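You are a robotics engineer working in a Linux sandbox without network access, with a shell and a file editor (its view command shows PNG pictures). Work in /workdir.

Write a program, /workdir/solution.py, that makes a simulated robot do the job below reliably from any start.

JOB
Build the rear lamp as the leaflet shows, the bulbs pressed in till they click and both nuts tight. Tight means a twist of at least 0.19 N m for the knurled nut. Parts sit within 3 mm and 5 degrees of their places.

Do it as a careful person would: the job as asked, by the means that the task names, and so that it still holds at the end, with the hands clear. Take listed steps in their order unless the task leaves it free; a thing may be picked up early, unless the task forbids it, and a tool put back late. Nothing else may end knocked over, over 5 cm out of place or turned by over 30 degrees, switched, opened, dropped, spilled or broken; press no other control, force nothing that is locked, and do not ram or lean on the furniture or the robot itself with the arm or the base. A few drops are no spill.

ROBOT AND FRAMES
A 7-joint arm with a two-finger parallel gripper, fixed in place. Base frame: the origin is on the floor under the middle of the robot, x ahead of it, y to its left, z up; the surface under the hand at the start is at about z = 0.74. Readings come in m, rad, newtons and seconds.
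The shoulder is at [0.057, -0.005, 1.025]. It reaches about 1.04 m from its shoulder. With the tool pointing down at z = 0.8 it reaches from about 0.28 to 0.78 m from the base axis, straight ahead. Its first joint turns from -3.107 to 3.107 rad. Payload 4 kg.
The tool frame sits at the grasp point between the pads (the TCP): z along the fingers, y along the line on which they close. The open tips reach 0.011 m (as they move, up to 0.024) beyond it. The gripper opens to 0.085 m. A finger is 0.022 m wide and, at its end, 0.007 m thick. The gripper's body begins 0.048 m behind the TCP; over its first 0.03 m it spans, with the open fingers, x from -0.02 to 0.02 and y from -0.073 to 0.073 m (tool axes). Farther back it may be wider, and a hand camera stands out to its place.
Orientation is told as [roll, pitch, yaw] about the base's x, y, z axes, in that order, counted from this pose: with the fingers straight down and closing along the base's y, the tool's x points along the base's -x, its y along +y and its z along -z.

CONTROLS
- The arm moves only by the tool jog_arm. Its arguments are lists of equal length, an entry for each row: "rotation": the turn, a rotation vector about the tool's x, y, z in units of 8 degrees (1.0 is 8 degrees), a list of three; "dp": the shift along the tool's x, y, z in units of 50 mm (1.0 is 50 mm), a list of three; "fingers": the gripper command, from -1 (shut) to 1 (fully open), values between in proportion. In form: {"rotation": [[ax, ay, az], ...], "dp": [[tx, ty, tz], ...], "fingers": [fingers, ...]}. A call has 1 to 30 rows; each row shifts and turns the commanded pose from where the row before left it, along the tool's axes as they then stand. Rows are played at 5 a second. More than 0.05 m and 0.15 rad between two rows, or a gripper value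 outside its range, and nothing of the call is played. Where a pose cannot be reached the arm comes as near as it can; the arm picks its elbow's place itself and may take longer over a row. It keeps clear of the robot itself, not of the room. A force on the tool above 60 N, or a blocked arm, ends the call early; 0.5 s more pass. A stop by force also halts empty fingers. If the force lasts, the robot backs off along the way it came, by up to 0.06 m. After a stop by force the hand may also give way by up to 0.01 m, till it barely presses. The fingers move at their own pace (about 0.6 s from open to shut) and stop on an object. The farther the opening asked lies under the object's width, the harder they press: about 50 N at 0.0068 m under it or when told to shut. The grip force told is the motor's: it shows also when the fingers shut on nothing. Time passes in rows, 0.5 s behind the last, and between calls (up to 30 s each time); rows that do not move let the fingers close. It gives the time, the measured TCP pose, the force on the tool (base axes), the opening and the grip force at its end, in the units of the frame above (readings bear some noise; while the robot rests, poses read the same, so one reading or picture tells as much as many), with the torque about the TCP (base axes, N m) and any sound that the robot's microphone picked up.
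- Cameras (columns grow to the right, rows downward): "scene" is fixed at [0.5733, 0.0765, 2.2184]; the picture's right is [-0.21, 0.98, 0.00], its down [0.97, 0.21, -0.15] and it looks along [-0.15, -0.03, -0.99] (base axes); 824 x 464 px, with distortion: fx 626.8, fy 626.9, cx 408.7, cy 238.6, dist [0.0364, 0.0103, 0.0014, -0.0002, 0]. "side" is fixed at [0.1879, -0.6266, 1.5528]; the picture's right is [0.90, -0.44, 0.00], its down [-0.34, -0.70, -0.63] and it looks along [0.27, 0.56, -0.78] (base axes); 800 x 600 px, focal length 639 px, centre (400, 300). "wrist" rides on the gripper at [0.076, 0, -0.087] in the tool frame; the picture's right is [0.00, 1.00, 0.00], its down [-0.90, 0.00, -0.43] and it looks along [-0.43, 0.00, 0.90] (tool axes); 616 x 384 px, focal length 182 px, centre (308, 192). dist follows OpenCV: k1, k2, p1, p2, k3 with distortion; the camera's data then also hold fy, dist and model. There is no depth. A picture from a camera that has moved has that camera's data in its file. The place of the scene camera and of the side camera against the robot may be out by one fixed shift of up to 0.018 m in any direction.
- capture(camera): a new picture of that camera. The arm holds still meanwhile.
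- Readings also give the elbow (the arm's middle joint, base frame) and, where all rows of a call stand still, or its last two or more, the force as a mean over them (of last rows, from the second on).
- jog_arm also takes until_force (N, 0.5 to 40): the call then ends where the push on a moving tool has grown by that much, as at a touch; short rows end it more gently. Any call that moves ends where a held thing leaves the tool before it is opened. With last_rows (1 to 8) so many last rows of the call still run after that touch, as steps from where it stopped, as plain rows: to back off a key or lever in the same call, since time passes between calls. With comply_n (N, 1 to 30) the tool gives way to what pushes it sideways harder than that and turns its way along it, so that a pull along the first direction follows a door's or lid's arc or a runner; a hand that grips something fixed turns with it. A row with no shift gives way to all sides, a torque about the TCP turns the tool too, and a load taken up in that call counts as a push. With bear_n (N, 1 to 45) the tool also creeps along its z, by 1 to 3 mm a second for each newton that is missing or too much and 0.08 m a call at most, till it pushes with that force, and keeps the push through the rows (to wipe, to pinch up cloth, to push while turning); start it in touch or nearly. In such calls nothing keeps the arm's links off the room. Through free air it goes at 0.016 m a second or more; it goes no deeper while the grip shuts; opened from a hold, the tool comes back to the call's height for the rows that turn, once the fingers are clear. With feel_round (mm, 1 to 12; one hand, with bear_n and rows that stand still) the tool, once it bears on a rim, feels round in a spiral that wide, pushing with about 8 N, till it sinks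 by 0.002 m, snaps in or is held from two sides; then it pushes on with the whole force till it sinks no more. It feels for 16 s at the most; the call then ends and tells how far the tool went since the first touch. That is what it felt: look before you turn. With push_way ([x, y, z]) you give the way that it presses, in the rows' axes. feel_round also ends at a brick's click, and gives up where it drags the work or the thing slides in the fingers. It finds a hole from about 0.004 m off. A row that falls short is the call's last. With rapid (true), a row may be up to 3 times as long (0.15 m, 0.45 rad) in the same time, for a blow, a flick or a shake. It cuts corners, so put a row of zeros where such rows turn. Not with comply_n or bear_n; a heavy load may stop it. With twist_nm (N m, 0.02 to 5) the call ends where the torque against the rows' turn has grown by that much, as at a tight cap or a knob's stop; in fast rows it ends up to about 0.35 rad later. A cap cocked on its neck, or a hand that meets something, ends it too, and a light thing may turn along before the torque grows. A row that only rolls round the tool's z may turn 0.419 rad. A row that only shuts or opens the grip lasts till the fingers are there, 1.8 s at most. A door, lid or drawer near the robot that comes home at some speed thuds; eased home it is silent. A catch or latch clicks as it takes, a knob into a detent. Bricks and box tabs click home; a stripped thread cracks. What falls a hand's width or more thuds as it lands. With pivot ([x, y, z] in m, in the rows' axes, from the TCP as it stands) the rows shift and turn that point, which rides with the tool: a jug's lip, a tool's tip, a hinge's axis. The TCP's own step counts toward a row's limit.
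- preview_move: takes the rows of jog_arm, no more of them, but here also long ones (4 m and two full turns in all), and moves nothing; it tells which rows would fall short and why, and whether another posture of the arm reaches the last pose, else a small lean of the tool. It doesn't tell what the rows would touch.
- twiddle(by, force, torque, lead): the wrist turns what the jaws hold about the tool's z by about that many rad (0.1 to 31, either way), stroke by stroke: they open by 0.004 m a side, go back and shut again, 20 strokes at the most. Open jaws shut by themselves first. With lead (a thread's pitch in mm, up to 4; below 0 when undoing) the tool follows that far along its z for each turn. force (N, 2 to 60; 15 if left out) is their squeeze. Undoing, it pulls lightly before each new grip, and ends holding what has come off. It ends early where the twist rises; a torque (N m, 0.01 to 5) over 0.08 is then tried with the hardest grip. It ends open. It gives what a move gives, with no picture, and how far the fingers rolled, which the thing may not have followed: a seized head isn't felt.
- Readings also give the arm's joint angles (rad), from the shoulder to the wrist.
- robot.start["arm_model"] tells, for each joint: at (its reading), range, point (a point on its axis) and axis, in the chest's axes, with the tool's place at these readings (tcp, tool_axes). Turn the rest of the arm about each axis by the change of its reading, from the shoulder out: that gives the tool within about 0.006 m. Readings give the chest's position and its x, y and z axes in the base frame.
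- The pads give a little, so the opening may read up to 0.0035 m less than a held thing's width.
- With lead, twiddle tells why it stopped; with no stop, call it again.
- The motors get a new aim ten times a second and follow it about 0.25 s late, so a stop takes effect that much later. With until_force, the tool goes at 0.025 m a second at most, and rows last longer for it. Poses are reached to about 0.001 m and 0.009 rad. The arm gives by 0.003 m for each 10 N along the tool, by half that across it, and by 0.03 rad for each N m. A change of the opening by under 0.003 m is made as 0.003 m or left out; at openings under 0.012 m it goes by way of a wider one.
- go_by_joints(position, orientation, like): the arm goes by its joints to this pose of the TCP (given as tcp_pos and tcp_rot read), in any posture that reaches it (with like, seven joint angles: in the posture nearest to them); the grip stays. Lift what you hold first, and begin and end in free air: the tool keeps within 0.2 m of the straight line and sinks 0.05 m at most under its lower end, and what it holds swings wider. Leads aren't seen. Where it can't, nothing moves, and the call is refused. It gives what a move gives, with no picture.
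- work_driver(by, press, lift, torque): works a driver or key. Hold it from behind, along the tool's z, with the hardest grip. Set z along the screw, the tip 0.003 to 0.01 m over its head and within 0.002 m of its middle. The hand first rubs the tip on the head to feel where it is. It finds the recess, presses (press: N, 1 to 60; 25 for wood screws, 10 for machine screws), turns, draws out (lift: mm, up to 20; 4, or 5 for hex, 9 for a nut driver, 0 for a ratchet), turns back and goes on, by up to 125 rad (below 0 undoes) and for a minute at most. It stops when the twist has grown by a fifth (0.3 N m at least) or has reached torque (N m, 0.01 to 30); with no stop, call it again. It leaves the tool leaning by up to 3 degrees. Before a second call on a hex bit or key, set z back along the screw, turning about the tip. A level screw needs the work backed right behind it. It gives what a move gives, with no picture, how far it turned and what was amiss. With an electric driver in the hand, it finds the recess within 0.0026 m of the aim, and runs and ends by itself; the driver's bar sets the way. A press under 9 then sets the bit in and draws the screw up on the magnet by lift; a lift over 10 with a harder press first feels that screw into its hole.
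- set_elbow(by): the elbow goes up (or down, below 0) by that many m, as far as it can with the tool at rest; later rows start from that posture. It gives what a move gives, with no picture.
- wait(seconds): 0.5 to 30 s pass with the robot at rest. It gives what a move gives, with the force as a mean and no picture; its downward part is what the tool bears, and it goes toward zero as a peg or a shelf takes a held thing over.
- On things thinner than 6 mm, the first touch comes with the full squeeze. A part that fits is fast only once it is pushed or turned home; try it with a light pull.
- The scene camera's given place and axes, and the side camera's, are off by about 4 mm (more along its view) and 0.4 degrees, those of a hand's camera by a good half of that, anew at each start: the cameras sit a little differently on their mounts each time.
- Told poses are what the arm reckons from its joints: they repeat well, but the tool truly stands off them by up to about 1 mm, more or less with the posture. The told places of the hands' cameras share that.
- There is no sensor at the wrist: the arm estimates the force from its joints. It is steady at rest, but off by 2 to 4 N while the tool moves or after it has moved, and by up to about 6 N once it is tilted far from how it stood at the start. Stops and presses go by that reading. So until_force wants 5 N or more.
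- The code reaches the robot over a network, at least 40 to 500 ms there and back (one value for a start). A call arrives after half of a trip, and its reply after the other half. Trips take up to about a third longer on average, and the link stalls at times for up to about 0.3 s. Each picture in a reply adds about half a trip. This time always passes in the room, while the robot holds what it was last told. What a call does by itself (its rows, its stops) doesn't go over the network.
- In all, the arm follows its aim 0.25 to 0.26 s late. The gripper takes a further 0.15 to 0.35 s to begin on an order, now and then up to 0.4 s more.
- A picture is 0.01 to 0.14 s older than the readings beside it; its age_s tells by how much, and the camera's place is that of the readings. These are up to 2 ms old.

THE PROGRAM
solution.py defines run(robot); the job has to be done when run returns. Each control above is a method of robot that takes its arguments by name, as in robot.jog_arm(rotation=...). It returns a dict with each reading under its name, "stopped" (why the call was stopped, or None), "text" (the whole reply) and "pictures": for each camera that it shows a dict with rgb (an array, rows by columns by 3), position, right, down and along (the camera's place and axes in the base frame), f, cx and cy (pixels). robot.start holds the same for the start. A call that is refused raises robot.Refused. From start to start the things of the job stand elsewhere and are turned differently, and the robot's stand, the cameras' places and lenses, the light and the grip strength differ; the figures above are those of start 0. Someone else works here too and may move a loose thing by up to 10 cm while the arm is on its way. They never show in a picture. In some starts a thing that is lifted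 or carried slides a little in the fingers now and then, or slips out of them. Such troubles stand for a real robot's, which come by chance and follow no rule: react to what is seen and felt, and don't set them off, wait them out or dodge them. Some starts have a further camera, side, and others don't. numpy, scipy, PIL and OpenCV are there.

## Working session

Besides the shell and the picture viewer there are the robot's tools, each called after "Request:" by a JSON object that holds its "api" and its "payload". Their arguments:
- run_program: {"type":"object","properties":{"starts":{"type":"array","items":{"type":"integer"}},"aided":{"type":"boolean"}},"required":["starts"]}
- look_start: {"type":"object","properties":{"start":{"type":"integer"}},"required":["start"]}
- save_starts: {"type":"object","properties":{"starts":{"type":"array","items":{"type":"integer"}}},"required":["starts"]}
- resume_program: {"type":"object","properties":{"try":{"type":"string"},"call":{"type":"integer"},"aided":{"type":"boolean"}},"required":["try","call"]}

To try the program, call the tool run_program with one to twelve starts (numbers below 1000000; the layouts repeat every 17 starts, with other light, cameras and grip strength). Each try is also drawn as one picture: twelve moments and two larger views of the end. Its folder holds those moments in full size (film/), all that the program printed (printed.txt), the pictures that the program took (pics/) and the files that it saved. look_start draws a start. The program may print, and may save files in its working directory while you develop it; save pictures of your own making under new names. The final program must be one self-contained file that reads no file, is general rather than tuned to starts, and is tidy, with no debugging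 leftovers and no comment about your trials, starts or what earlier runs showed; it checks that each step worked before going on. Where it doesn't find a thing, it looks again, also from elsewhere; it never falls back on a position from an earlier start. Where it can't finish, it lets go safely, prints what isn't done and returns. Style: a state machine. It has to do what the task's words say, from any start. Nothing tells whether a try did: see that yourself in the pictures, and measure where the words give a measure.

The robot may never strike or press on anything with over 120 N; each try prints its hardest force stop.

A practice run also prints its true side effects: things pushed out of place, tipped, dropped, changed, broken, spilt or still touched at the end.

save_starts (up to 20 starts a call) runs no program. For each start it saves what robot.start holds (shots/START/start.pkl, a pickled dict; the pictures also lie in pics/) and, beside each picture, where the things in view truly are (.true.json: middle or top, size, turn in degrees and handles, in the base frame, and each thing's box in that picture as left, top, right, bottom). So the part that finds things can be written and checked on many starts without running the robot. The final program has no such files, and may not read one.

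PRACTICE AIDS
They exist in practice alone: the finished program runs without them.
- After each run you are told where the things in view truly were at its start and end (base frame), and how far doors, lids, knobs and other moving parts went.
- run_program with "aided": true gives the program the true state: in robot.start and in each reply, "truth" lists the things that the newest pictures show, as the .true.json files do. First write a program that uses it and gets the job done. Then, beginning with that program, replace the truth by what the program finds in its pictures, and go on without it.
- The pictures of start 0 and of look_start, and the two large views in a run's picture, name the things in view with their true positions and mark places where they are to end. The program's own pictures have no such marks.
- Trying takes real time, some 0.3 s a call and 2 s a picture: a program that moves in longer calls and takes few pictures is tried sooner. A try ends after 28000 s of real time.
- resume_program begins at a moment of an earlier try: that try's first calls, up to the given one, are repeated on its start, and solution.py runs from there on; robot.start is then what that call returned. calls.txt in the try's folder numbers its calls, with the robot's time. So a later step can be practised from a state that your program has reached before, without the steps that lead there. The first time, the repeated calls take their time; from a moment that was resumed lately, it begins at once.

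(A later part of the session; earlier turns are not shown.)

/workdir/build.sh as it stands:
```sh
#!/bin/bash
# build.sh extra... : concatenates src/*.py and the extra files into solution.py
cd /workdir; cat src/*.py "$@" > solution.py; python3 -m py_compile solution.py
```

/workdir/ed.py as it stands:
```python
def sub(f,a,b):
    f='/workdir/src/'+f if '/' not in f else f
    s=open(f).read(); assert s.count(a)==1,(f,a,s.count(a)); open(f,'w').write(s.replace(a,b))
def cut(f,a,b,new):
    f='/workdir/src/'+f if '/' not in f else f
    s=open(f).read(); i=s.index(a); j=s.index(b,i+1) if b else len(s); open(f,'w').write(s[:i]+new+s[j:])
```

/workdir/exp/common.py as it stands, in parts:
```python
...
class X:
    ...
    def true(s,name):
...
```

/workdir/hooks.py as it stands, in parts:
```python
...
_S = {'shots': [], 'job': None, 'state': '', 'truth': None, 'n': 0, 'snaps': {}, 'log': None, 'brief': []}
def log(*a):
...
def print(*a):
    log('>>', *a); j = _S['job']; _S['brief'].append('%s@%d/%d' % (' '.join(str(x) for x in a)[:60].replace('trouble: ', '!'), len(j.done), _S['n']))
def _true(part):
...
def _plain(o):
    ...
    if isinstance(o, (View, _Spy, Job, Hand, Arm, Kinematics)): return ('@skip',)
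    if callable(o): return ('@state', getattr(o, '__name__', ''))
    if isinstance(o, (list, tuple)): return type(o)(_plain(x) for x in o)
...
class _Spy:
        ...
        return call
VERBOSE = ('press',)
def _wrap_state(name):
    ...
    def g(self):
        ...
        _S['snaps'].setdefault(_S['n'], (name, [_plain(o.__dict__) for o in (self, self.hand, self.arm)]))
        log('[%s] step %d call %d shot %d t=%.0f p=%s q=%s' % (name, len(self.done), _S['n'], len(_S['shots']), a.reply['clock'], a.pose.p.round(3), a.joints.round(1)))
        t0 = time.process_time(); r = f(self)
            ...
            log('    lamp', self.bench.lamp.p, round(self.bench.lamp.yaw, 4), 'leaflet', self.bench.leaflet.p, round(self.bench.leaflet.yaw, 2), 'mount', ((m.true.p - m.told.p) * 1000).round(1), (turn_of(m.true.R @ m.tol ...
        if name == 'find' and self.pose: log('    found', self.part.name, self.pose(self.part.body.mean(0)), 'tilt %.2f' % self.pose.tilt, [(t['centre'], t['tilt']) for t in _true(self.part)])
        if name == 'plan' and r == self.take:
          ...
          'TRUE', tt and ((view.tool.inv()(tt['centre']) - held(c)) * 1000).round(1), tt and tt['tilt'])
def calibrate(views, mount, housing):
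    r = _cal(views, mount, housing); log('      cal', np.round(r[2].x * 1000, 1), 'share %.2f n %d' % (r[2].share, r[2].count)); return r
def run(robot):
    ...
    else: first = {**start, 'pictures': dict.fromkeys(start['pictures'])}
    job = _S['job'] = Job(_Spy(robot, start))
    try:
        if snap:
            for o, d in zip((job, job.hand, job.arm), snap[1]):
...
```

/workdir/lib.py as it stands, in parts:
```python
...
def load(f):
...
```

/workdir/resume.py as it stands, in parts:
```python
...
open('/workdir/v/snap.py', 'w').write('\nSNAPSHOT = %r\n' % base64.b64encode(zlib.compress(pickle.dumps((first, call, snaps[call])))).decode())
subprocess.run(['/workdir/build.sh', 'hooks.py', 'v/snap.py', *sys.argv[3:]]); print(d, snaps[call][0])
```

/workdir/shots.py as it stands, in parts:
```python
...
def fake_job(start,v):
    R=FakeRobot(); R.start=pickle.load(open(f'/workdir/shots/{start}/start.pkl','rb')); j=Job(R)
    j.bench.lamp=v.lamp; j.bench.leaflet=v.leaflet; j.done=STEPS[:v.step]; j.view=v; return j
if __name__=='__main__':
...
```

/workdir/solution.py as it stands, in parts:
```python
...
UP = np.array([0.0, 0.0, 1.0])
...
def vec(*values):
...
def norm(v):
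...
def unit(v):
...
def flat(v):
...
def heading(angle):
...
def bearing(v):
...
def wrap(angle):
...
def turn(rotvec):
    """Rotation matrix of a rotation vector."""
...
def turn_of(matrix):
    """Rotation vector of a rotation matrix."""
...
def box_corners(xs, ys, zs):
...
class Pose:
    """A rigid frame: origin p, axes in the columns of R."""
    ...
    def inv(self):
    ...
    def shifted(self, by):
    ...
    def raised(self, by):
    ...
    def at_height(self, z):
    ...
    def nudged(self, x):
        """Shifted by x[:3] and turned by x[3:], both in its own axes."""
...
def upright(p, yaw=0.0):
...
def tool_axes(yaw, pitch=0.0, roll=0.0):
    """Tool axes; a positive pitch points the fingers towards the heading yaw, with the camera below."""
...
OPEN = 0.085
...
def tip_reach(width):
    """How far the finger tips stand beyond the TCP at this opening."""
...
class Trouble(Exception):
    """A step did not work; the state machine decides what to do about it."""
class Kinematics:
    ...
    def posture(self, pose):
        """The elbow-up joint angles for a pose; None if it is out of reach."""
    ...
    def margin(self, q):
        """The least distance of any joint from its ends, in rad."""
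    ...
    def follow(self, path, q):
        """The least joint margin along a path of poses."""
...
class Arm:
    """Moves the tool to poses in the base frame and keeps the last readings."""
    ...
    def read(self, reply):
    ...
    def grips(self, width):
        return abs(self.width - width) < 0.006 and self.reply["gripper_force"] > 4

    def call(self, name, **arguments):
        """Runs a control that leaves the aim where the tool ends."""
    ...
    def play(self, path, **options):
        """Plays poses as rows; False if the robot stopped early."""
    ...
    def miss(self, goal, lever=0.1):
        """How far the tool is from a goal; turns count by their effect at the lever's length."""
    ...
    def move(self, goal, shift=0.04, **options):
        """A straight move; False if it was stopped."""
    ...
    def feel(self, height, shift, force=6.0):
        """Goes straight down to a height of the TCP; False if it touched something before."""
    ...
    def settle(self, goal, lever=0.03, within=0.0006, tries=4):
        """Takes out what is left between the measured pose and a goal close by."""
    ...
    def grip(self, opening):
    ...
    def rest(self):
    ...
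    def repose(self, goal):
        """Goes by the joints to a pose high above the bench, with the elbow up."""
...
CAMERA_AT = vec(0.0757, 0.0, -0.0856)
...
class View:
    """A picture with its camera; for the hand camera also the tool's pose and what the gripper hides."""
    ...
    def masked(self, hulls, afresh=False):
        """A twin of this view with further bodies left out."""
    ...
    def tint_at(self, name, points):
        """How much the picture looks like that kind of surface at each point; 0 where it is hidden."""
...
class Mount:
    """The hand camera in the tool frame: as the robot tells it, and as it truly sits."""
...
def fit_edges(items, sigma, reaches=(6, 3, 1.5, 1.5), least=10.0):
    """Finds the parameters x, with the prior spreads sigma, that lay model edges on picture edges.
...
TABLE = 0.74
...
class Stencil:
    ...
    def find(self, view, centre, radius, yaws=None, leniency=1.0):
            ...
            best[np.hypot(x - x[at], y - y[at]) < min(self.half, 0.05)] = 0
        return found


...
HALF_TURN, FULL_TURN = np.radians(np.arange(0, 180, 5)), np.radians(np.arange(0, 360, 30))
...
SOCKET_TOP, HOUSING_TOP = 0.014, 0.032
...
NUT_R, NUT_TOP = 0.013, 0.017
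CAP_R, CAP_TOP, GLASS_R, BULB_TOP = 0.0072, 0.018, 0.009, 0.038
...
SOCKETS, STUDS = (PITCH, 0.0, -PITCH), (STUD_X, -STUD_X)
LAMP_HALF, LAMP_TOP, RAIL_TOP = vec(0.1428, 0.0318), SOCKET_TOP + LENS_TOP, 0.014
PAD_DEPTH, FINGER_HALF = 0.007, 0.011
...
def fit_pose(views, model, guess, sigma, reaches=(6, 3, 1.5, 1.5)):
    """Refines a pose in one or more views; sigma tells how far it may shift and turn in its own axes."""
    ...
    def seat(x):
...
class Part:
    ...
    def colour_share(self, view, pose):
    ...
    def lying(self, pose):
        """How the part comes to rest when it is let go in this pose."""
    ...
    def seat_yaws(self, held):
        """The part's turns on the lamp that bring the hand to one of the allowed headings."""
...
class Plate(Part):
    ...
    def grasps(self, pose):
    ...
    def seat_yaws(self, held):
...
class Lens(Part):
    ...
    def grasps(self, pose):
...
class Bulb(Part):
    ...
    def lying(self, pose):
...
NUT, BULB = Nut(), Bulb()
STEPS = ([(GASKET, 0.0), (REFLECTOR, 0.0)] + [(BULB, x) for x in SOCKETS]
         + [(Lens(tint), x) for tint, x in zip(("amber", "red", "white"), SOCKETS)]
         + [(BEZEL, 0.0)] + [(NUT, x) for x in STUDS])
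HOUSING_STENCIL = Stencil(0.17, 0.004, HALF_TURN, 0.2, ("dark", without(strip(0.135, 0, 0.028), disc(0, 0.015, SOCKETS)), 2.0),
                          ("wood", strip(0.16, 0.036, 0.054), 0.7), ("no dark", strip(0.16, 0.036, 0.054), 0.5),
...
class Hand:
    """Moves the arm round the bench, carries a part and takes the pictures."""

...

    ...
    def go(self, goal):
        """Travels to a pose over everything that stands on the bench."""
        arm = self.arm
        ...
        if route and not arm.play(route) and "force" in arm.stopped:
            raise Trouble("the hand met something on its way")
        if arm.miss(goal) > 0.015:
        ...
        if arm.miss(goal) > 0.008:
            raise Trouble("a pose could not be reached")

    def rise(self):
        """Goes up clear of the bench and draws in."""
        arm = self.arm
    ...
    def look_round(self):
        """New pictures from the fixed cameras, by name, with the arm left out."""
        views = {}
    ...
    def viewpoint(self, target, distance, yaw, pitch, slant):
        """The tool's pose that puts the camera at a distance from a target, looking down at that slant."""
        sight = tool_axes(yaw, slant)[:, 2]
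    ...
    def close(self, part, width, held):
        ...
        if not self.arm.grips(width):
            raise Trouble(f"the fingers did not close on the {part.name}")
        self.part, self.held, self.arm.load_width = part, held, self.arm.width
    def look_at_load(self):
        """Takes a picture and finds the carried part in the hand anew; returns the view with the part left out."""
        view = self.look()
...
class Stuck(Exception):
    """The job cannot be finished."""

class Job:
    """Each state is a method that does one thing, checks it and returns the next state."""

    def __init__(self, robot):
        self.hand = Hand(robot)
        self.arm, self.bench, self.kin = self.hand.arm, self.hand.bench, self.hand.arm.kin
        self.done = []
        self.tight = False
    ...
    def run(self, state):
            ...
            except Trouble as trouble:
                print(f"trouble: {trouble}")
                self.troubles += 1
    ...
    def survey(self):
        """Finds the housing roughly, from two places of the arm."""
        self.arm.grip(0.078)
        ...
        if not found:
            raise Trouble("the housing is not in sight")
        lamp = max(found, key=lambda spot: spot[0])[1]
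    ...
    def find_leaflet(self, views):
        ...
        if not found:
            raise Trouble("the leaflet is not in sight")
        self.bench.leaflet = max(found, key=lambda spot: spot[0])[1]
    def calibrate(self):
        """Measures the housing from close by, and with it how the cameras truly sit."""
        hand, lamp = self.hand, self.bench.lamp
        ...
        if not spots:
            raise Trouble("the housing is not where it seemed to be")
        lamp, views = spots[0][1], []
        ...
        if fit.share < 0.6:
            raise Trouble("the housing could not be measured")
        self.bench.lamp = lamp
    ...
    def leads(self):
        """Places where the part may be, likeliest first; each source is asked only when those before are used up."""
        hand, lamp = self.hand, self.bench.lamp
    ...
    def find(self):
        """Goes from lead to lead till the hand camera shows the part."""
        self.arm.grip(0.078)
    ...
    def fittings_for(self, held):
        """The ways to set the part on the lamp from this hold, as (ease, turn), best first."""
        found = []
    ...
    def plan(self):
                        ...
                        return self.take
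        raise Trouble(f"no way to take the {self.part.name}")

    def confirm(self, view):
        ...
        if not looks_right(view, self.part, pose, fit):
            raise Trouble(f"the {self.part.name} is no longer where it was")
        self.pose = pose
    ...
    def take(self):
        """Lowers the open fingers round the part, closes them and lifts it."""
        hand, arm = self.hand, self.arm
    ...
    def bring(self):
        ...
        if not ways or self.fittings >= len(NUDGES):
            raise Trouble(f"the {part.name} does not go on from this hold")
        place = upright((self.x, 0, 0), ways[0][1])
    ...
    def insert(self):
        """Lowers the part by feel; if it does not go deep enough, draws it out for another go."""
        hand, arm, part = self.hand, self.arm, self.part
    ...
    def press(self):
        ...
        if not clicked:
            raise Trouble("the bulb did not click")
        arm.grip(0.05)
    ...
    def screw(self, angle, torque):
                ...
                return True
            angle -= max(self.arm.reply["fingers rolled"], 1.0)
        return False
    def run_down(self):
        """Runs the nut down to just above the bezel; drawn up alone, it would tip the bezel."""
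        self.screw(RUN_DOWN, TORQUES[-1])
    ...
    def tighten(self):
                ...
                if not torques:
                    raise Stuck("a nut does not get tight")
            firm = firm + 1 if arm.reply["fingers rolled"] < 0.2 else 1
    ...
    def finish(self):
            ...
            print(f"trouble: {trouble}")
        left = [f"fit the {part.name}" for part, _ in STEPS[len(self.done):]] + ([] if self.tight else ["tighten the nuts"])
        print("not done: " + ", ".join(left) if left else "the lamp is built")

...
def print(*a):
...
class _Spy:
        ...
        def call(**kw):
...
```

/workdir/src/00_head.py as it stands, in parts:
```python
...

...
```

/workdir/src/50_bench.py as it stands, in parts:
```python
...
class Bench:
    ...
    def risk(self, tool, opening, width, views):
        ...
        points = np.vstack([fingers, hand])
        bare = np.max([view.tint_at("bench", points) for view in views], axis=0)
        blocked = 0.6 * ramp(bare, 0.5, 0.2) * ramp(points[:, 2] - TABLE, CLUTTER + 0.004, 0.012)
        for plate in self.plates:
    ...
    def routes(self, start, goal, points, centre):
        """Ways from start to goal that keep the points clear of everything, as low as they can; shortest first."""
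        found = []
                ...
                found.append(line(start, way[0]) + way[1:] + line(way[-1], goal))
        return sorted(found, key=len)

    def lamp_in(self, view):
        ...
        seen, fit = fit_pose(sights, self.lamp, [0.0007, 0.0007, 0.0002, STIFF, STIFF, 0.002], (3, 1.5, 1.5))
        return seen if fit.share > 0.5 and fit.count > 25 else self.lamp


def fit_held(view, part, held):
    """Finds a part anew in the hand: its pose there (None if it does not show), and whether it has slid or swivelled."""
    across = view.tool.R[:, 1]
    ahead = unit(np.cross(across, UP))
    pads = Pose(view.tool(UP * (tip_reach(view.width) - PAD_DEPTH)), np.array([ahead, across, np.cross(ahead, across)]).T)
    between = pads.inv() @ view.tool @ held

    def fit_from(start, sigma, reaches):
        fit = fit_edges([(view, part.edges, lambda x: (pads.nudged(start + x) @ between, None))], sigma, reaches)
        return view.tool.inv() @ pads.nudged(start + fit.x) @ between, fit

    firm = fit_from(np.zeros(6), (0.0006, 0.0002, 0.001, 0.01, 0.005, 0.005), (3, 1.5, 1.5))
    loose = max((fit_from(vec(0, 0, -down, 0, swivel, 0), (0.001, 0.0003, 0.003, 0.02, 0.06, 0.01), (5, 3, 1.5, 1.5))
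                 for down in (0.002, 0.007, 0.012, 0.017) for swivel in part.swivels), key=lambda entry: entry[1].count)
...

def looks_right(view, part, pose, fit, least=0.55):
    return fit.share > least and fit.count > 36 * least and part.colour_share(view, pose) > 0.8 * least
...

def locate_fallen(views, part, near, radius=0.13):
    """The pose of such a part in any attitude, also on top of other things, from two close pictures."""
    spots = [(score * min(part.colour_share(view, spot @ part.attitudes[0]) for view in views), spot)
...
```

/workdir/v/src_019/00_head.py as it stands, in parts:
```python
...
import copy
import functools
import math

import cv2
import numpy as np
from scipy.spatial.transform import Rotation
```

```bash
cd /workdir; cat > src/55_hand.py <<'EOF'
# ---------------------------------------------------------------- the hand with its camera

HIGH = 1.12
LOOKING = 0.078


class Hand:
    """Moves the arm round the bench, carries a part and takes the pictures."""

    def __init__(self, robot):
        self.robot, self.arm, self.bench, self.mount = robot, Arm(robot), Bench(), Mount()
        self.fixed = {name: np.zeros(3) for name in robot.start["pictures"] if name != "wrist"}
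        self.part, self.held, self.holds = None, None, []

    @property
    def carries(self):
        return self.arm.load_width is not None

    def points(self):
        own = [finger_points(self.arm.width, self.arm.width), hand_points(self.arm.width)]
        return np.vstack(own + ([self.held(self.part.body)] if self.carries else []))

    def azimuth(self, point):
        return bearing(point - self.arm.kin.shoulder)

    def routes(self, goal):
        """The ways to a pose, best first; a load is kept over the bench."""
        routes = self.bench.routes(self.arm.aim, goal, self.points(), self.arm.kin.shoulder)
        return sorted(routes, key=lambda route: len(route) + (10 * self.bench.overhang(route) if self.carries else 0))

    def go(self, goal):
        """Travels to a pose over everything that stands on the bench."""
        arm = self.arm
        least = min(0.1, arm.kin.margin(arm.joints) - 0.02)
        route = next((route for route in self.routes(goal) if arm.kin.follow(route, arm.joints) > least), None)
        if route and not arm.play(route) and "force" in arm.stopped:
            raise Trouble("the hand met something on its way")
        if arm.miss(goal) > 0.015:
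            self.rise()
            arm.repose(self.lookout(self.azimuth(goal.p)))
            arm.play(max(self.routes(goal), key=lambda route: min(0.1, arm.kin.follow(route, arm.joints))))
        if arm.miss(goal, 0.0) > 0.002:
            arm.aim = arm.pose
            arm.move(goal)
        if arm.miss(goal) > 0.008:
            raise Trouble("a pose could not be reached")

    def rise(self):
        """Goes up clear of the bench and draws in."""
        arm = self.arm
        arm.move(arm.aim.at_height(max(arm.aim.p[2], TABLE + 0.12)))
        outwards = flat(arm.aim.p - arm.kin.shoulder)
        arm.move(arm.aim.shifted(-unit(outwards) * max(0.0, norm(outwards) - 0.5)).at_height(HIGH))

    def lookout(self, azimuth):
        return Pose(flat(self.arm.kin.shoulder) + 0.4 * heading(azimuth) + UP * HIGH, tool_axes(azimuth + math.pi, -0.5))

    def straight_down(self, point):
        return Pose(point, tool_axes(self.azimuth(point) + math.pi))

    def look(self):
        self.arm.rest()
        return View(self.robot.capture(camera="wrist")["pictures"]["wrist"], self.arm.width, self.mount)

    def look_round(self):
        """New pictures from the fixed cameras, by name, with the arm left out."""
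        views = {}
        for name, shift in self.fixed.items():
            views[name] = View(self.robot.capture(camera=name)["pictures"][name]).masked(self.arm.hulls())
            views[name].camera = views[name].told.shifted(shift)
        return views

    def viewpoint(self, target, distance, yaw, pitch, slant):
        """The tool's pose that puts the camera at a distance from a target, looking down at that slant."""
        sight = tool_axes(yaw, slant)[:, 2]
        return Pose(target - distance * sight, tool_axes(yaw, pitch)) @ Pose(-CAMERA_AT)

    def look_from(self, options):
        """Takes a picture from the best of some (cost, pose); None if the hand can be at none of them."""
        points = self.points()
        clear = [(cost, self.arm.kin.ease(pose), pose) for cost, pose in options
                 if self.bench.headroom(pose(points), TABLE + CLUTTER + 0.012, 0.015) > 0]
        rated = [(cost - ease, pose) for cost, ease, pose in clear if ease > 0]
        if not rated:
            return None
        self.go(min(rated, key=lambda entry: entry[0])[1])
        return self.look()

    def look_at(self, target, distance=0.2):
        """Looks at a point from above, as straight down as it can."""
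        outwards = self.azimuth(target) + math.pi
        return self.look_from([(abs(slant) + 0.3 * abs(swivel) + 5 * farther,
                                self.viewpoint(target, distance + farther, outwards + swivel, pitch, slant))
                               for swivel in (0.0, 0.8, -0.8, 1.6, -1.6) for farther in (0.0, 0.04)
                               for pitch, slant in ((-0.35, 0.0), (0.0, 0.1), (-0.6, -0.3), (-0.85, -0.5), (0.0, 0.4), (0.3, 0.4))])

    def look_from_beside(self):
        """Looks at the same place as before, from a hand's width to one side."""
        return self.look_from([(5 * (higher - abs(aside)), (self.arm.aim @ Pose((0, aside, 0))).raised(higher))
                               for aside in (0.09, -0.09, 0.05, -0.05) for higher in (0.0, 0.04)])

    def look_at_load(self):
        """Takes a picture and finds the carried part in the hand anew; returns the view with the part left out."""
        view = self.look()
        held, slid = fit_held(view, self.part, self.holds)
        self.held = held or self.held
        if slid:
            self.holds.append(held)
        return view.masked([(view.tool @ self.held)(self.part.body)])

    def close(self, part, pose, grasp):
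        """Shuts the fingers on a part, which squares it up between the pads."""
        arm = self.arm
        arm.grip(max(0.0, grasp.width - part.squeeze))
        if not arm.grips(grasp.width):
            raise Trouble(f"the fingers did not close on the {part.name}")
        error = arm.pose.inv() @ grasp.tool
        self.held = Pose(error.p * (1, 0, 1), turn(turn_of(error.R) * (0, 1, 0))) @ grasp.tool.inv() @ pose
        self.part, self.holds, arm.load_width = part, [self.held], arm.width

    def let_go(self, gap=0.006):
        self.arm.grip(min(OPEN, self.arm.width + 2 * gap))
        self.arm.move(self.arm.aim.raised(0.06), 0.02)

    def set_down(self):
        """Lowers whatever is between the fingers till it bears on something, and lets go."""
        self.arm.load_width = None
        self.arm.feel(TABLE + 0.005, 0.004)
        self.let_go(0.008)


EOF
cat > src/60_job.py <<'EOF'
# ---------------------------------------------------------------- the state machine

MOST_TROUBLES, MOST_TAKES = 10, 14
LOOKOUTS = (-0.35, 1.4)
NUDGES = ((0, 0), (1, 0), (-1, 0), (2, 0), (0, 0.7), (0, -0.7), (3, 0))
THREAD, RUN_DOWN = 0.001, 35.0
TORQUES, TIGHT = (0.4, 0.3, 0.25), 0.25


class Stuck(Trouble):
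    """The job cannot be finished."""


class Job:
    """Each state is a method that does one thing, checks it and returns the next state.

    survey -> calibrate -> for each part: find -> plan -> take -> bring -> insert -> check -> tighten -> withdraw -> report.
    A bulb is pressed and a nut run down after insert; a part that cannot be fitted as it lies is first drawn near or
    laid down elsewhere. After a trouble, recover frees the hand and goes on at the state noted in resume.
    """

    def __init__(self, robot):
        self.hand = Hand(robot)
        self.arm, self.bench, self.kin = self.hand.arm, self.hand.bench, self.hand.arm.kin
        self.resume = self.survey
        self.tight = False
        self.troubles, self.takes, self.fittings = 0, 0, 0
        self.survey_views, self.hints, self.failed_grasps = [], [], []
        self.pose, self.view, self.choice, self.resting_place = None, None, None, None

    @property
    def part(self):
        return STEPS[len(self.bench.fitted)][0]

    @property
    def x(self):
        return STEPS[len(self.bench.fitted)][1]

    def run(self, state):
        while state:
            try:
                state = state()
            except (Trouble, ArithmeticError, LookupError, ValueError, cv2.error) as trouble:
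                state = self.after(state, trouble)

    def after(self, state, trouble):
        """The state that follows a trouble."""
        print(f"trouble: {trouble}")
        self.troubles += 1
        if state in (self.give_up, self.withdraw):
            return self.withdraw if state == self.give_up else self.report
        if isinstance(trouble, Slip):
            self.hints = [self.arm.pose.p] + [self.arm.pose.p + 0.13 * heading(angle) for angle in FULL_TURN[::2]]
        return self.give_up if isinstance(trouble, Stuck) or self.troubles > MOST_TROUBLES else self.recover

    def begin_step(self):
        self.troubles, self.takes, self.hints, self.failed_grasps = 0, 0, [], []
        self.resume = self.find if len(self.bench.fitted) < len(STEPS) else self.tighten
        return self.resume

    def end_step(self):
        self.bench.fitted.append((self.part, self.x))
        return self.begin_step

    # ------------------------------------------------------------ getting to know the bench

    def survey(self):
        """Finds the housing roughly, from two places of the arm."""
        self.arm.grip(LOOKING)
        self.hand.rise()
        here = self.hand.azimuth(self.arm.pose.p)
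        self.survey_views = []
        for azimuth in sorted(LOOKOUTS, key=lambda angle: abs(angle - here)):
            self.arm.repose(self.hand.lookout(azimuth + 0.15 * (self.troubles % 4)))
            self.survey_views += [("wrist", self.hand.look()), *self.hand.look_round().items()]
        middle = flat(self.kin.shoulder) + UP * (TABLE + HOUSING_TOP)
        found = [spot for _, view in self.survey_views for spot in HOUSING_STENCIL.find(view, middle, 0.7)]
        if not found:
            raise Trouble("the housing is not in sight")
        lamp = max(found, key=lambda spot: spot[0])[1]
        amber_left = np.cross(lamp.p - middle, lamp.R[:, 0])[2] > 0
        self.bench.lamp = upright(lamp.p, lamp.yaw + (0 if amber_left else math.pi))
        self.find_leaflet()
        return self.calibrate

    def find_leaflet(self):
        behind = self.bench.lamp.at_height(TABLE) @ upright((0, -0.25, 0), -math.pi / 2)
        yaws = behind.yaw + np.radians(np.arange(-40, 41, 4))
        found = [spot for _, view in self.survey_views for spot in LEAFLET_STENCIL.find(view, behind.p, 0.25, yaws)]
        if not found:
            raise Trouble("the leaflet is not in sight")
        self.bench.leaflet = max(found, key=lambda spot: spot[0])[1]

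    def calibrate(self):
        """Measures the housing from close by, and with it how the cameras truly sit."""
        hand, lamp = self.hand, self.bench.lamp
        hand.mount = Mount()
        view = hand.look_at(lamp.p, 0.22)
        spots = view and HOUSING_STENCIL.find(view, lamp.p, 0.06, lamp.yaw + np.radians(np.arange(-10, 11, 2)))
        if not spots:
            raise Trouble("the housing is not where it seemed to be")
        lamp, views = spots[0][1], []
        for swivel, pitch, slant in ((0.0, 0.3, 0.6), (0.0, 0.0, 0.1), (math.pi / 2, 0.0, 0.1)):
            hand.go(hand.viewpoint(lamp.p, 0.17, lamp.yaw + math.pi / 2 + swivel, pitch, slant))
            views.append(hand.look())
        hand.mount.true, lamp, fit = calibrate(views, hand.mount, lamp)
        if fit.share < 0.6:
            raise Trouble("the housing could not be measured")
        self.bench.lamp = lamp
        for name in hand.fixed:
            views = [view for camera, view in self.survey_views if camera == name]
            spots = [spot for view in views for spot in HOUSING_STENCIL.find(view, lamp.p, 0.04)]
            if spots:
                hand.fixed[name] += flat(lamp.p - max(spots, key=lambda spot: spot[0])[1].p)
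            for view in views:
                view.camera = view.told.shifted(hand.fixed[name])
        self.find_leaflet()
        self.survey_views = []
        return self.begin_step

    # ------------------------------------------------------------ finding a part

    def spots(self, views, leniency):
        middle = self.bench.lamp.at_height(TABLE + self.part.plan_height).p
        found = [spot for view in views
                 for spot in self.part.stencil.find(view.masked(self.bench.hulls()), middle, 0.7, leniency=leniency)]
        return [spot.p for _, spot in sorted(found, key=lambda spot: -spot[0]) if norm(flat(spot.p - self.kin.shoulder)) < 1.05]

    def leads(self):
        """Places where the part may be, likeliest first; each source is asked only when those before are used up."""
        hand, lamp = self.hand, self.bench.lamp
        yield from self.hints
        yield from self.spots(hand.look_round().values(), 1.5)[:2]
        for swivel in (1.0, -1.0):
            hand.go(hand.lookout(hand.azimuth(lamp.p) + swivel))
            yield from self.spots([hand.look(), *hand.look_round().values()], 1.0)[:3]
        for y, along in ((0.13, np.arange(0.4, -0.7, -0.2)), (-0.12, np.arange(-0.6, 0.5, 0.2)), (0.0, np.arange(0.5, -0.6, -0.2))):
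            yield from (lamp((x, y, 0)) for x in along)

    def sight(self, lead):
        """The part's pose from a close look near a lead. After a trouble it may lie anyhow, so two looks are taken."""
        self.view = self.hand.look_at(flat(lead) + UP * (TABLE + 0.01))
        pose = self.view and locate(self.view.masked(self.bench.hulls()), self.part, lead)
        second = self.troubles and self.view and self.hand.look_from_beside()
        if not second:
            return pose
        again = pose and seen_again(second, self.part, pose, 0.5)
        if again and norm(again.p - pose.p) < 0.0025:
            return pose
        return self.bench.locate_fallen([self.view, second], self.part, lead)

    def find(self):
        """Goes from lead to lead till the hand camera shows the part."""
        self.resume = self.find
        self.arm.grip(LOOKING)
        visited = []
        for lead in self.leads():
            while all(norm(flat(lead - place)) > 0.03 for place in visited):
                visited.append(lead)
                self.pose = self.sight(lead)
                if self.pose and norm(flat(self.pose.p - lead)) < 0.05:
                    self.hints = [self.pose.p]
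                    return self.rest_of_step(self.bench.lamp) or self.plan
                lead = self.pose.p if self.pose else lead
        raise (Stuck if self.troubles > 3 else Trouble)(f"the {self.part.name} is not in sight")

    # ------------------------------------------------------------ taking a part

    def fittings_for(self, held):
        """The ways to set the part on the lamp from this hold, as (ease, turn), best first."""
        found = []
        for yaw in self.part.seat_yaws(held):
            tool = self.bench.lamp @ upright((self.x, 0, self.part.entry), yaw) @ held.inv()
            if self.bench.headroom(tool(hand_points(0.04)), TABLE + CLUTTER, -0.01) > 0:
                found.append((self.kin.ease(tool) + 0.02 * self.kin.margin(self.kin.posture(tool)), yaw))
        return sorted((entry for entry in found if entry[0] > 0.1), reverse=True)

    def rated_grasps(self):
        """The grasps that the arm can make on the part as it lies, as (cost, number, direct), cheapest first."""
        rated = []
        for number, grasp in enumerate(self.part.grasps(self.pose)):
            cost = grasp.cost + self.bench.risk(grasp.tool, grasp.opening, grasp.width, [self.view])
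            cost += 2 * sum(norm(tool.p - grasp.tool.p) + 0.05 * norm(tool.R - grasp.tool.R) < 0.015 for tool in self.failed_grasps)
            ease = min(self.kin.ease(grasp.tool.raised(by)) for by in (0.0, 0.06)) if cost < math.inf else -1
            if ease > 0:
                direct = grasp.direct and bool(self.fittings_for(grasp.tool.inv() @ self.pose))
                rated.append((cost + 1 - ease + (0 if direct else 3), number, direct))
        return sorted(rated)

    def handy(self, pose, views=()):
        """Whether a part that lay like this could be taken with ease and fitted from that hold."""
        return any(grasp.direct and grasp.cost + self.bench.risk(grasp.tool, grasp.opening, grasp.width, views) < 0.7
                   and self.kin.ease(grasp.tool) > 0.5 and self.fittings_for(grasp.tool.inv() @ pose)
                   for grasp in self.part.grasps(pose) if grasp.cost < 0.5)

    def place_on_rails(self):
        """Where a plate that lies too far out on the rails could be drawn to; None if it is not on them."""
        lamp, pose = self.bench.lamp, self.pose
        along = lamp.inv()(pose.p)[0]
        level = upright(pose.p, pose.yaw).at_height(TABLE + RAIL_TOP)
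        places = [level.shifted(-distance * lamp.R[:, 0]) for distance in np.arange(0.06, along - 0.24, 0.02)]
        on_rails = TABLE + 0.003 < pose.p[2] < TABLE + RAIL_TOP + 0.003
        return next((place for place in places if on_rails and self.handy(place)), None)

    def bare_places(self, R, views):
        """Poses in which the part, turned like R and then about the vertical, lies on bare bench; nearest first."""
        middle = self.part.body.mean(0)
        shape = (self.part.body - middle) @ R.T
        around = np.vstack([(shape * (1, 1, 0) + 0.035 * heading(angle)) * scale for angle in FULL_TURN for scale in (0.5, 1.0)])
        spots = self.bench.lamp.at_height(TABLE)(box_corners(np.arange(-0.66, 0.5, 0.03), np.arange(-0.24, 0.125, 0.03), (0,)))
        spots = [spot for spot in spots if 0.3 < norm(flat(spot - self.kin.shoulder)) < 0.75]
        for spot in sorted(spots, key=lambda spot: norm(spot - self.pose.p)):
            for yaw in sorted(wrap(FULL_TURN), key=abs):
                if np.max([view.tint_at("bench", upright(spot, yaw)(around)) for view in views], axis=0).min() > 0.5:
                    yield upright(spot - UP * shape[:, 2].min(), yaw) @ Pose(-R @ middle, R)

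    def place_on_bench(self, grasp, views):
        """Where the part could be laid down from this grasp, to be taken better; None if nowhere."""
        R = self.part.righting(self.pose, grasp.tool.R[:, 1]) @ self.pose.R
        hold = self.pose.inv() @ grasp.tool
        lowest_of_hand = (hold(hand_points(grasp.opening)) @ R[2]).min() - (self.part.body @ R[2]).min()
        for place in itertools.islice(self.bare_places(R, views), 150 if lowest_of_hand > 0.008 else 0):
            tool = place @ hold
            if self.kin.ease(tool) > 0.3 and self.bench.risk(tool, grasp.opening, grasp.width, views) < 1.0:
                if self.handy(self.part.lying(place), views):
                    return place
        return None

    def plan(self):
        """Chooses the grasp; where none leads to the lamp, also a place to bring the part to for a better one."""
        self.takes += 1
        if self.takes > MOST_TAKES:
            raise Stuck(f"the {self.part.name} cannot be fitted")
        others = [plate for plate in PLATES if self.part in PLATES and PLATES.index(plate) > PLATES.index(self.part)]
        self.bench.plates = list(filter(None, (locate(self.view, plate, self.pose.p, 0.16) for plate in others)))
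        views = None
        for _, self.choice, direct in self.rated_grasps()[:40]:
            grasp = self.part.grasps(self.pose)[self.choice]
            if direct:
                self.resting_place = None
                return self.take
            if grasp.width:
                views = views or [view.masked(self.bench.hulls()) for view in (self.view, *self.hand.look_round().values())]
            self.resting_place = self.place_on_bench(grasp, views) if grasp.width else self.place_on_rails()
            if self.resting_place:
                return self.take if grasp.width else self.draw_near
        raise Trouble(f"no way to take the {self.part.name}")

    def confirm(self):
        """Checks that the part is still where it was seen; returns the chosen grasp for its refined pose."""
        pose = seen_again(self.hand.look(), self.part, self.pose)
        if pose is None:
            raise Trouble(f"the {self.part.name} is no longer where it was")
        self.pose = pose
        return self.part.grasps(pose)[self.choice]

    def reach_for(self, short):
        """Lowers the fingers to the chosen grasp, or to within short of it."""
        hand, arm = self.hand, self.arm
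        grasp = self.part.grasps(self.pose)[self.choice]
        top = max(TABLE + CLUTTER, self.pose(self.part.body)[:, 2].max())
        above = grasp.tool.raised(top + 0.012 - grasp.tool(finger_points(grasp.opening, grasp.opening))[:, 2].min())
        arm.opening = grasp.opening
        hand.go(above)
        grasp = self.confirm()
        arm.move(grasp.tool.at_height(above.p[2]))
        arm.feel(grasp.tool.p[2], 0.005, 7.0)
        if arm.pose.p[2] > grasp.tool.p[2] + short:
            self.failed_grasps.append(grasp.tool)
            raise Trouble(f"something is in the way at the {self.part.name}")

    def take(self):
        """Lowers the open fingers round the part, closes them and lifts it."""
        hand, arm = self.hand, self.arm
        self.reach_for(0.002)
        grasp = self.confirm()
        arm.settle(grasp.tool)
        self.failed_grasps.append(grasp.tool)
        hand.close(self.part, self.pose, grasp)
        if not arm.move(arm.aim.raised(0.03), 0.005, until_force=15.0):
            hand.set_down()
            raise Trouble(f"the {self.part.name} does not come free")
        self.failed_grasps.pop()
        self.fittings = 0
        return self.lay_down if self.resting_place else self.bring

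    def draw_near(self):
        """Hooks the closed fingers into the plate's middle window and draws it along the rails."""
        arm = self.arm
        self.reach_for(0.007)
        self.failed_grasps.append(arm.aim)
        way = flat(self.resting_place.p - self.pose.p)
        arm.move(arm.aim.shifted(way + 0.012 * unit(way) + 0.001 * UP), 0.005, until_force=20.0)
        arm.move(arm.aim.shifted(-0.008 * unit(way)), 0.004)
        arm.move(arm.aim.raised(0.06), 0.01)
        self.hints = [self.resting_place.p]
        return self.find

    def lay_down(self):
        """Sets the carried part on its resting place."""
        self.hand.go((self.resting_place @ self.hand.held.inv()).raised(0.03))
        self.hand.set_down()
        self.hints = [self.resting_place.p]
        return self.find

    # ------------------------------------------------------------ fitting a part

    def bring(self):
        """Carries the part to the lamp and lines it up just above its place; each new go aims a little beside the last."""
        hand, arm, part = self.hand, self.arm, self.part
        self.resume, self.hints = self.press if part is BULB else self.check, [self.bench.lamp((self.x, 0, 0))]
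        ways = self.fittings_for(hand.held)
        if not ways or self.fittings >= len(NUDGES):
            raise Trouble(f"the {part.name} does not go on from this hold")
        place = upright((self.x, 0, 0), ways[0][1])
        hover = place.raised(LAMP_TOP + 0.014)
        hand.go(self.bench.lamp @ hover.shifted(vec(0, part.aside, 0)) @ hand.held.inv())
        lamp = self.bench.lamp_in(hand.look_at_load())
        arm.move(lamp @ hover @ hand.held.inv())
        nudge = turn(UP * arm.aim.yaw) @ vec(*NUDGES[self.fittings], 0) * part.nudge
        entry = (lamp @ place.raised(part.entry)).shifted(nudge)
        arm.move(entry @ hand.held.inv(), 0.005, until_force=7.0)
        hand.look_at_load()
        arm.settle(entry @ hand.held.inv(), part.lever)
        self.fittings += 1
        return self.insert

    def height(self):
        """How far the carried part's underside is above the housing's top, where it is highest."""
        return (self.bench.lamp.inv() @ self.arm.pose @ self.hand.held)(self.part.foot)[:, 2].max()

    def insert(self):
        """Lowers the part by feel; if it does not go deep enough, draws it out for another go."""
        hand, arm, part = self.hand, self.arm, self.part
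        start = arm.aim
        offset = start.p[2] - self.height()
        if arm.feel(offset + max(part.aim, part.entry - 0.01), 0.001) and part.aim < part.entry - 0.01:
            arm.feel(offset + part.aim, 0.003 if part.entry - part.aim > 0.02 else 0.001)
        if part is BULB and part.enough < self.height() < SOCKET_TOP - 0.002:
            arm.feel(offset + part.aim, 0.001)
        if part in PLATES:
            hand.look_at_load()
        if self.height() > part.enough:
            arm.move(start, 0.005)
            return self.bring
        if part is NUT:
            arm.load_width = None
            return self.run_down
        hand.let_go()
        return self.resume

    def press(self):
        """Pushes the bulb home with the closed finger tips, till it clicks."""
        hand, arm = self.hand, self.arm
        self.resume = self.press
        home = self.bench.lamp((self.x, 0, BULB_TOP + tip_reach(0.0)))
        arm.opening = 0.0
        hand.go(hand.straight_down(home + UP * 0.022))
        arm.heard = ""
        if arm.feel(home[2] - 0.004, 0.002):
            self.resume = self.find
            raise Trouble("there is no bulb in the socket")
        was_home = arm.pose.p[2] < home[2]
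        arm.press(52.0)
        clicked = bool(arm.heard)
        arm.move(arm.aim.raised(0.04), 0.02)
        if not clicked and not (was_home and self.troubles):
            raise Trouble("the bulb did not click")
        return self.end_step

    def straddle(self, x, height):
        """Sets the open fingers round the nut on a stud, which stands that far above its seat."""
        hand, arm = self.hand, self.arm
        tool = hand.straight_down(self.bench.lamp((x, 0, NUT.seat + height + 0.006 + tip_reach(2 * NUT_R))))
        arm.opening = 2 * (NUT_R + NUT.gap)
        hand.go(tool.raised(0.035))
        arm.feel(tool.p[2], 0.005, 7.0)
        if arm.pose.p[2] > tool.p[2] + 0.003:
            raise Trouble("something is in the way at a nut")
        arm.settle(tool)

    def screw(self, angle, torque):
        """Turns the nut between the fingers by up to that angle; returns the twist at which it stopped, else 0."""
        arm = self.arm
        while angle > 0.5:
            arm.call("twiddle", by=min(angle, 31.0), force=15, torque=torque, lead=1000 * THREAD)
            arm.opening = arm.width
            if arm.stopped:
                told = re.search(r"(\d+\.\d+) N m", arm.stopped)
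                return float(told[1]) if told else torque if "rose to the torque" in arm.stopped else 0.0
            angle -= max(arm.reply["fingers rolled"], 1.0)
        return 0.0

    def run_down(self):
        """Runs the nut down to just above the bezel; drawn up alone, it would tip the bezel."""
        self.screw(RUN_DOWN, TIGHT)
        self.hand.let_go(0.004)
        return self.check

    def run_down_further(self):
        """Takes hold of a nut that stands high on its stud and runs it down."""
        self.resume = self.check
        self.takes += 1
        if self.takes > MOST_TAKES:
            raise Stuck("a nut does not run down its stud")
        height = self.bench.lamp.inv()(self.pose.p)[2] - NUT.seat
        self.straddle(self.x, height)
        self.screw(2 * math.pi * (height - 0.001) / THREAD, TIGHT)
        self.hand.let_go(0.004)
        return self.check

    def rest_of_step(self, lamp):
        """The state that is left to do for the part as it was last seen; None unless it is on its way into its place."""
        off = (lamp @ Pose((self.x, 0, self.part.seat))).inv() @ self.pose
        if norm(flat(off.p)) > 0.003 or off.R[2, 2] < math.cos(0.06) or off.p[2] < -0.004:
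            return None
        if self.part is BULB:
            return self.press
        return self.end_step if off.p[2] < 0.004 else self.run_down_further if self.part is NUT else None

    def check(self):
        """Looks whether the part sits in its place, from up to three sides."""
        hand, part = self.hand, self.part
        for look in (hand.look, lambda: hand.look_at(self.bench.lamp((self.x, 0, part.seat)), 0.18), hand.look_from_beside):
            view = look()
            lamp = view and self.bench.lamp_in(view.masked([self.bench.lamp(part.body + (self.x, 0, part.seat))]))
            self.pose = view and seen_in_place(view, part, lamp @ Pose((self.x, 0, part.seat)))
            state = self.pose and self.rest_of_step(lamp)
            if state:
                return state
            self.arm.grip(LOOKING)
        self.resume = self.find
        raise Trouble(f"the {part.name} is not in its place")

    def draw_up(self, x):
        """Turns a nut till the twist says that it is tight; returns how far the fingers rolled at the last."""
        self.straddle(x, 0.0)
        if not any(self.screw(14.0, torque) >= TIGHT for torque in TORQUES):
            raise Trouble("a nut does not get tight")
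        rolled = self.arm.reply["fingers rolled"]
        self.hand.let_go(0.004)
        return rolled

    def tighten(self):
        """Draws the nuts up in turn, then again, since each may ease the other."""
        for repeat in range(3):
            if max([self.draw_up(x) for x in STUDS[::-1]]) < 1.0 and repeat:
                break
        self.tight = True
        return self.withdraw

    # ------------------------------------------------------------ troubles and the end

    def free_hand(self):
        """Puts back what the hand carries, and lifts the fingers clear."""
        hand, arm = self.hand, self.arm
        if hand.carries:
            self.resume, self.resting_place = self.find, self.pose
            self.lay_down()
        elif arm.width > 0.002 and arm.reply["gripper_force"] > 4:
            hand.set_down()
        else:
            arm.move(arm.aim.raised(0.05), 0.02)

    def recover(self):
        self.free_hand()
        return self.resume

    def give_up(self):
        self.free_hand()
        return self.withdraw

    def withdraw(self):
        if self.hand.carries:
            self.hand.set_down()
        self.hand.rise()
        return self.report

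    def report(self):
        left = [f"fit the {part.name}" for part, _ in STEPS[len(self.bench.fitted):]] + ([] if self.tight else ["tighten the nuts"])
        print("not done: " + ", ".join(left) if left else "the lamp is built")


def run(robot):
    job = Job(robot)
    job.run(job.survey)
EOF
python3 - <<'EOF'
import sys; sys.path.insert(0,'/workdir')
from ed import *
sub('src/00_head.py','import functools\nimport math\n','import functools\nimport itertools\nimport math\nimport re\n')
f='src/50_bench.py'
s=open(f).read()
a=s.index('def fit_held'); b=s.index('def looks_right')
s=s[:a]+'''def fit_held(view, part, holds):
    """Finds a part anew in the hand, given the poses that it has had there.

    Returns its pose (None if it does not show), and whether it has slid or swivelled to a new one.
    """
    across = view.tool.R[:, 1]
    ahead = unit(np.cross(across, UP))
    pads = Pose(view.tool(UP * (tip_reach(view.width) - PAD_DEPTH)), np.array([ahead, across, np.cross(ahead, across)]).T)

    def fit_from(hold, start, sigma, reaches):
        between = pads.inv() @ view.tool @ hold
        fit = fit_edges([(view, part.edges, lambda x: (pads.nudged(start + x) @ between, None))], sigma, reaches)
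        return view.tool.inv() @ pads.nudged(start + fit.x) @ between, fit

    firm = best_fit(fit_from(hold, np.zeros(6), (0.0006, 0.0002, 0.001, 0.01, 0.005, 0.005), (3, 1.5, 1.5)) for hold in holds)
    loose = best_fit(fit_from(holds[0], vec(0, 0, -down, 0, swivel, 0), (0.001, 0.0003, 0.003, 0.02, 0.06, 0.01), (5, 3, 1.5, 1.5))
                     for down in (0.002, 0.007, 0.012, 0.017) for swivel in part.swivels)
    slid = loose[1].count > 1.12 * firm[1].count + 4
    pose, fit = loose if slid else firm
    return (pose, slid) if fit.share > 0.45 else (None, False)


def best_fit(fits):
    return max(fits, key=lambda entry: entry[1].count)


'''+s[b:]
a=s.index('def locate_fallen')
s=s[:a]+'''def seen_in_place(view, part, place):
    """The pose of a part that is in a place on the lamp or straight above it; None if the picture shows none."""
    pose, fit = best_fit(fit_pose([(view, part.edges)], place.raised(by), (0.001, 0.001, 0.002, 0.02, 0.02, 0.01), (4, 3, 1.5, 1.5))
                         for by in (0.0, 0.005, 0.01))
    return pose if looks_right(view, part, pose, fit, 0.5) else None


'''
s=s.replace('''        return seen if fit.share > 0.5 and fit.count > 25 else self.lamp
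''','''        return seen if fit.share > 0.5 and fit.count > 25 else self.lamp

    def locate_fallen(self, views, part, near, radius=0.13):
        """The pose of such a part in any attitude, also on top of other things, from two close pictures."""
        views = [view.masked(self.standing() + [self.leaflet(LEAFLET_BODY)]) for view in views]
        spots = [(score * min(part.colour_share(view, spot @ part.attitudes[0]) for view in views), spot)
                 for height in np.arange(0.008, 0.085, 0.007)
                 for score, spot in part.blob.find(views[0], flat(near) + UP * (TABLE + height), radius)]
        guesses = [spot @ attitude for _, spot in sorted(spots, key=lambda entry: -entry[0])[:6] for attitude in part.attitudes]
        sights = [(view, part.edges) for view in views]
        rough = sorted((fit_pose(sights, guess, part.tumble, (6, 3, 1.5)) for guess in guesses), key=lambda entry: -entry[1].count)
        fits = [fit_pose(sights, pose, part.tumble, (3, 2, 1.5, 1.5)) for pose, _ in rough[:8]]
        fits = [(pose, fit) for pose, fit in fits
                if all(looks_right(view, part, pose, fit, 0.5) for view in views) and self.headroom(pose(part.body), TABLE, 0.0) > -0.004]
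        return best_fit(fits)[0] if fits else None
''')
s=s.replace('''        bare = np.max([view.tint_at("bench", points) for view in views], axis=0)
''','''        bare = np.max([view.tint_at("bench", points) for view in views] or [np.ones(len(points))], axis=0)
''')
s=s.replace("        return sorted(found, key=len)\n","        return found\n").replace("as low as they can; shortest first.","as low as they can.")
open(f,'w').write(s)
EOF
./build.sh && python3 -c "import solution" && python3 -m pyflakes solution.py 2>&1 | head
```

```text
python3.13: No module named pyflakes
```

```bash
cd /workdir; python3 - <<'EOF'
import sys; sys.path.insert(0,'/workdir')
s=open('hooks.py').read()
s=s.replace("len(j.done)","len(j.bench.fitted)").replace("len(self.done)","len(self.bench.fitted)")
a=s.index("        if name == 'find' and self.pose"); b=s.index("def calibrate(views")
s=s[:a]+'''        if name == 'find' and self.pose: log('    found', self.part.name, self.pose(self.part.body.mean(0)), 'tilt %.2f' % math.acos(min(1, self.pose.R[2, 2])), [(t['centre'], t['tilt']) for t in _true(self.part)], 'cpu %.1f' % (time.process_time() - t0))
        if name == 'plan':
            g_ = self.part.grasps(self.pose)[self.choice]
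            log('    grasp', self.choice, 'cost %.2f risk %.2f ease %.2f pitch %.2f w %.3f/%.3f' % (g_.cost, self.bench.risk(g_.tool, g_.opening, g_.width, [self.view]), self.kin.ease(g_.tool), g_.tool.tilt, g_.width, g_.opening), 'rest', self.resting_place and self.resting_place.p, 'plates', len(self.bench.plates), 'cpu %.1f' % (time.process_time() - t0))
        if name == 'bring' and self.hand.carries: log('    lined up', ((self.bench.lamp.inv() @ a.pose @ self.hand.held)([(0, 0, 0), (self.part.lever, 0, 0)]).ravel() * 1000).round(1))
        if name == 'check':
            log('    seen', self.pose and (self.bench.lamp.inv()(self.pose.p) * 1000 - vec(self.x, 0, self.part.seat) * 1000).round(1), self.pose and round(self.pose.tilt, 3), r.__name__)
            if _S['truth']: log('    true', [(self.bench.lamp.inv()(t['centre']) * 1000).round(1).tolist() + [t['tilt']] for t in _true(self.part)])
        return r
    g.__name__ = name; setattr(Job, name, g)
for _n in 'survey calibrate find plan take draw_near lay_down bring insert press run_down run_down_further check tighten recover give_up withdraw report'.split():
    _wrap_state(_n)
_fp, _cal, _fh, _height, _letgo, _fallen, _go, _play = fit_pose, calibrate, fit_held, Job.height, Hand.let_go, Bench.locate_fallen, Hand.go, Arm.play
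def fit_pose(sights, guess, sigma, reaches=(6, 3, 1.5, 1.5)):
    P, f = _fp(sights, guess, sigma, reaches)
    if _S['state'] not in ('find', 'plan'): log('      fit', np.round(f.x * 1000, 1), 'share %.2f n %d' % (f.share, f.count))
    return P, f
def fit_held(view, part, holds):
    h, slid = _fh(view, part, holds); held = holds[0]
    c = vec(0, 0, (part.body[:, 2].max() + part.body[:, 2].min()) / 2)
    T = _true(part); tt = min(T, key=lambda t: norm(vec(*t['centre']) - view.tool.p)) if T else None
    log('      held', (held(c) * 1000).round(1), 'now', h and ((h(c) - held(c)) * 1000).round(1), h and round(math.degrees((view.tool @ h).tilt), 1), 'SLID' if slid else '',
        'TRUE', tt and ((view.tool.inv()(tt['centre']) - held(c)) * 1000).round(1), tt and tt['tilt'])
    if slid or not h: _S['brief'].append('%s@%d' % ('slid' if slid else 'unseen', len(_S['job'].bench.fitted)))
    return h, slid
def height(self):
    h = _height(self); log('      height %.1f (enough %.1f)' % (h * 1000, self.part.enough * 1000)); return h
Job.height = height
def let_go(self, gap=0.006):
    _letgo(self, gap)
    if _S['state'] == 'tighten' and _S['truth']:
        self.look(); log('    nuts', [((self.bench.lamp.inv()(t['centre']) * 1000).round(1).tolist(), t.get('turn'), t['tilt']) for t in _true(NUT)])
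Hand.let_go = let_go
def locate_fallen(self, views, part, near, radius=0.13):
    t0 = time.process_time(); p = _fallen(self, views, part, near, radius)
    log('      fallen near', near, '->', p and p(part.body.mean(0)), p and p.R[:, 2], [(t['centre'], t['tilt']) for t in _true(part)], 'cpu %.1f' % (time.process_time() - t0)); return p
Bench.locate_fallen = locate_fallen
DROPS = {}
def go(self, goal):
    step = len(self.bench.fitted)
    _S['drop'] = DROPS.pop(step) if _S['state'] == 'bring' and self.carries and step in DROPS else None
    return _go(self, goal)
def play(self, path, **options):
    t = _S.pop('drop', None)
    if t is not None:
        k = max(1, int(len(path) * t)); _play(self, path[:k]); log('    INJECTED DROP at', self.pose.p, _S['job'].bench.lamp.inv()(self.pose.p)); _S['brief'].append('DROP')
        self.robot.jog_arm(rotation=[[0, 0, 0]] * 3, dp=[[0, 0, 0]] * 3, fingers=[min(1.0, 2 * (self.width + 0.012) / OPEN - 1)] * 3)
        self.load_width = None; raise Slip('the part left the fingers')
    return _play(self, path, **options)
Hand.go, Arm.play = go, play
'''+s[b:]
s=s.replace("VERBOSE = ('press',)","VERBOSE = ('draw_near',)")
s=s.replace("    job = _S['job'] = Job(_Spy(robot, start))\n","    job = _S['job'] = Job(_Spy(robot, start))\n    if 'PLAN_DROPS' in globals(): DROPS.update(PLAN_DROPS(np.random.default_rng(zlib.crc32(repr(first['joint angles']).encode() + bytes(np.asarray(robot.start['pictures']['scene']['rgb'][::50, ::50]).ravel()) if not snap else b'')))); log('drops', DROPS)\n")
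s=s.replace("    if callable(o): return ('@state'","    if isinstance(o, np.ndarray): return o\n    if callable(o): return ('@state'")
open('hooks.py','w').write(s)
s=open('shots.py').read()
s=s.replace("j.done=STEPS[:v.step]","j.bench.fitted=STEPS[:v.step]")
open('shots.py','w').write(s)
EOF
./build.sh hooks.py && python3 -c "import solution"; python3 - <<'EOF'
import json,glob
t=json.load(open(glob.glob('/workdir/shots/3/pics/*scene.true.json')[0]))
print([x for x in (t if isinstance(t,list) else t['things']) if 'nut' in x['name']][:1])
EOF
cat t22.py | head -40
```

```text
[{'name': 'knurled nut', 'centre': [0.539, 0.152, 0.748], 'size': [0.026, 0.026, 0.017], 'yaw': 81.0, 'tilt': 0, 'foot_top_z': [0.74, 0.757], 'box': [538, 303, 552, 316]}]
from shots import *
ims=[];lab=[]
for s in (10,1,5,12):
    V=shots(19,s); v=[v for v in V if v.tag=='check wrist' and v.step==3][0]
    ims.append(draw(v,None,3,around(v,v.lamp((-0.01,0,0.02)),60,100))); lab.append(s)
for s in (1,5,9,11):
    V=shots(19,s); v=[v for v in V if v.tag=='find wrist' and v.step==9][-1]; w=[v for v in V if v.tag=='take wrist' and v.step==9][-1]
    c=[v for v in V if v.tag=='calibrate wrist'][1]
    t=min([t for t in c.truth if 'nut' in t['name']],key=lambda t:norm(c.project(vec(*t['centre']))-(308,150)))
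    ims.append(np.vstack([draw(w,None,6,around(w,w.pose((0,0,0.009)),30,25)),draw(c,None,10,around(c,t['centre'],18,15))])); lab.append(s)
sheet('v/a.png',ims,4,lab)
```

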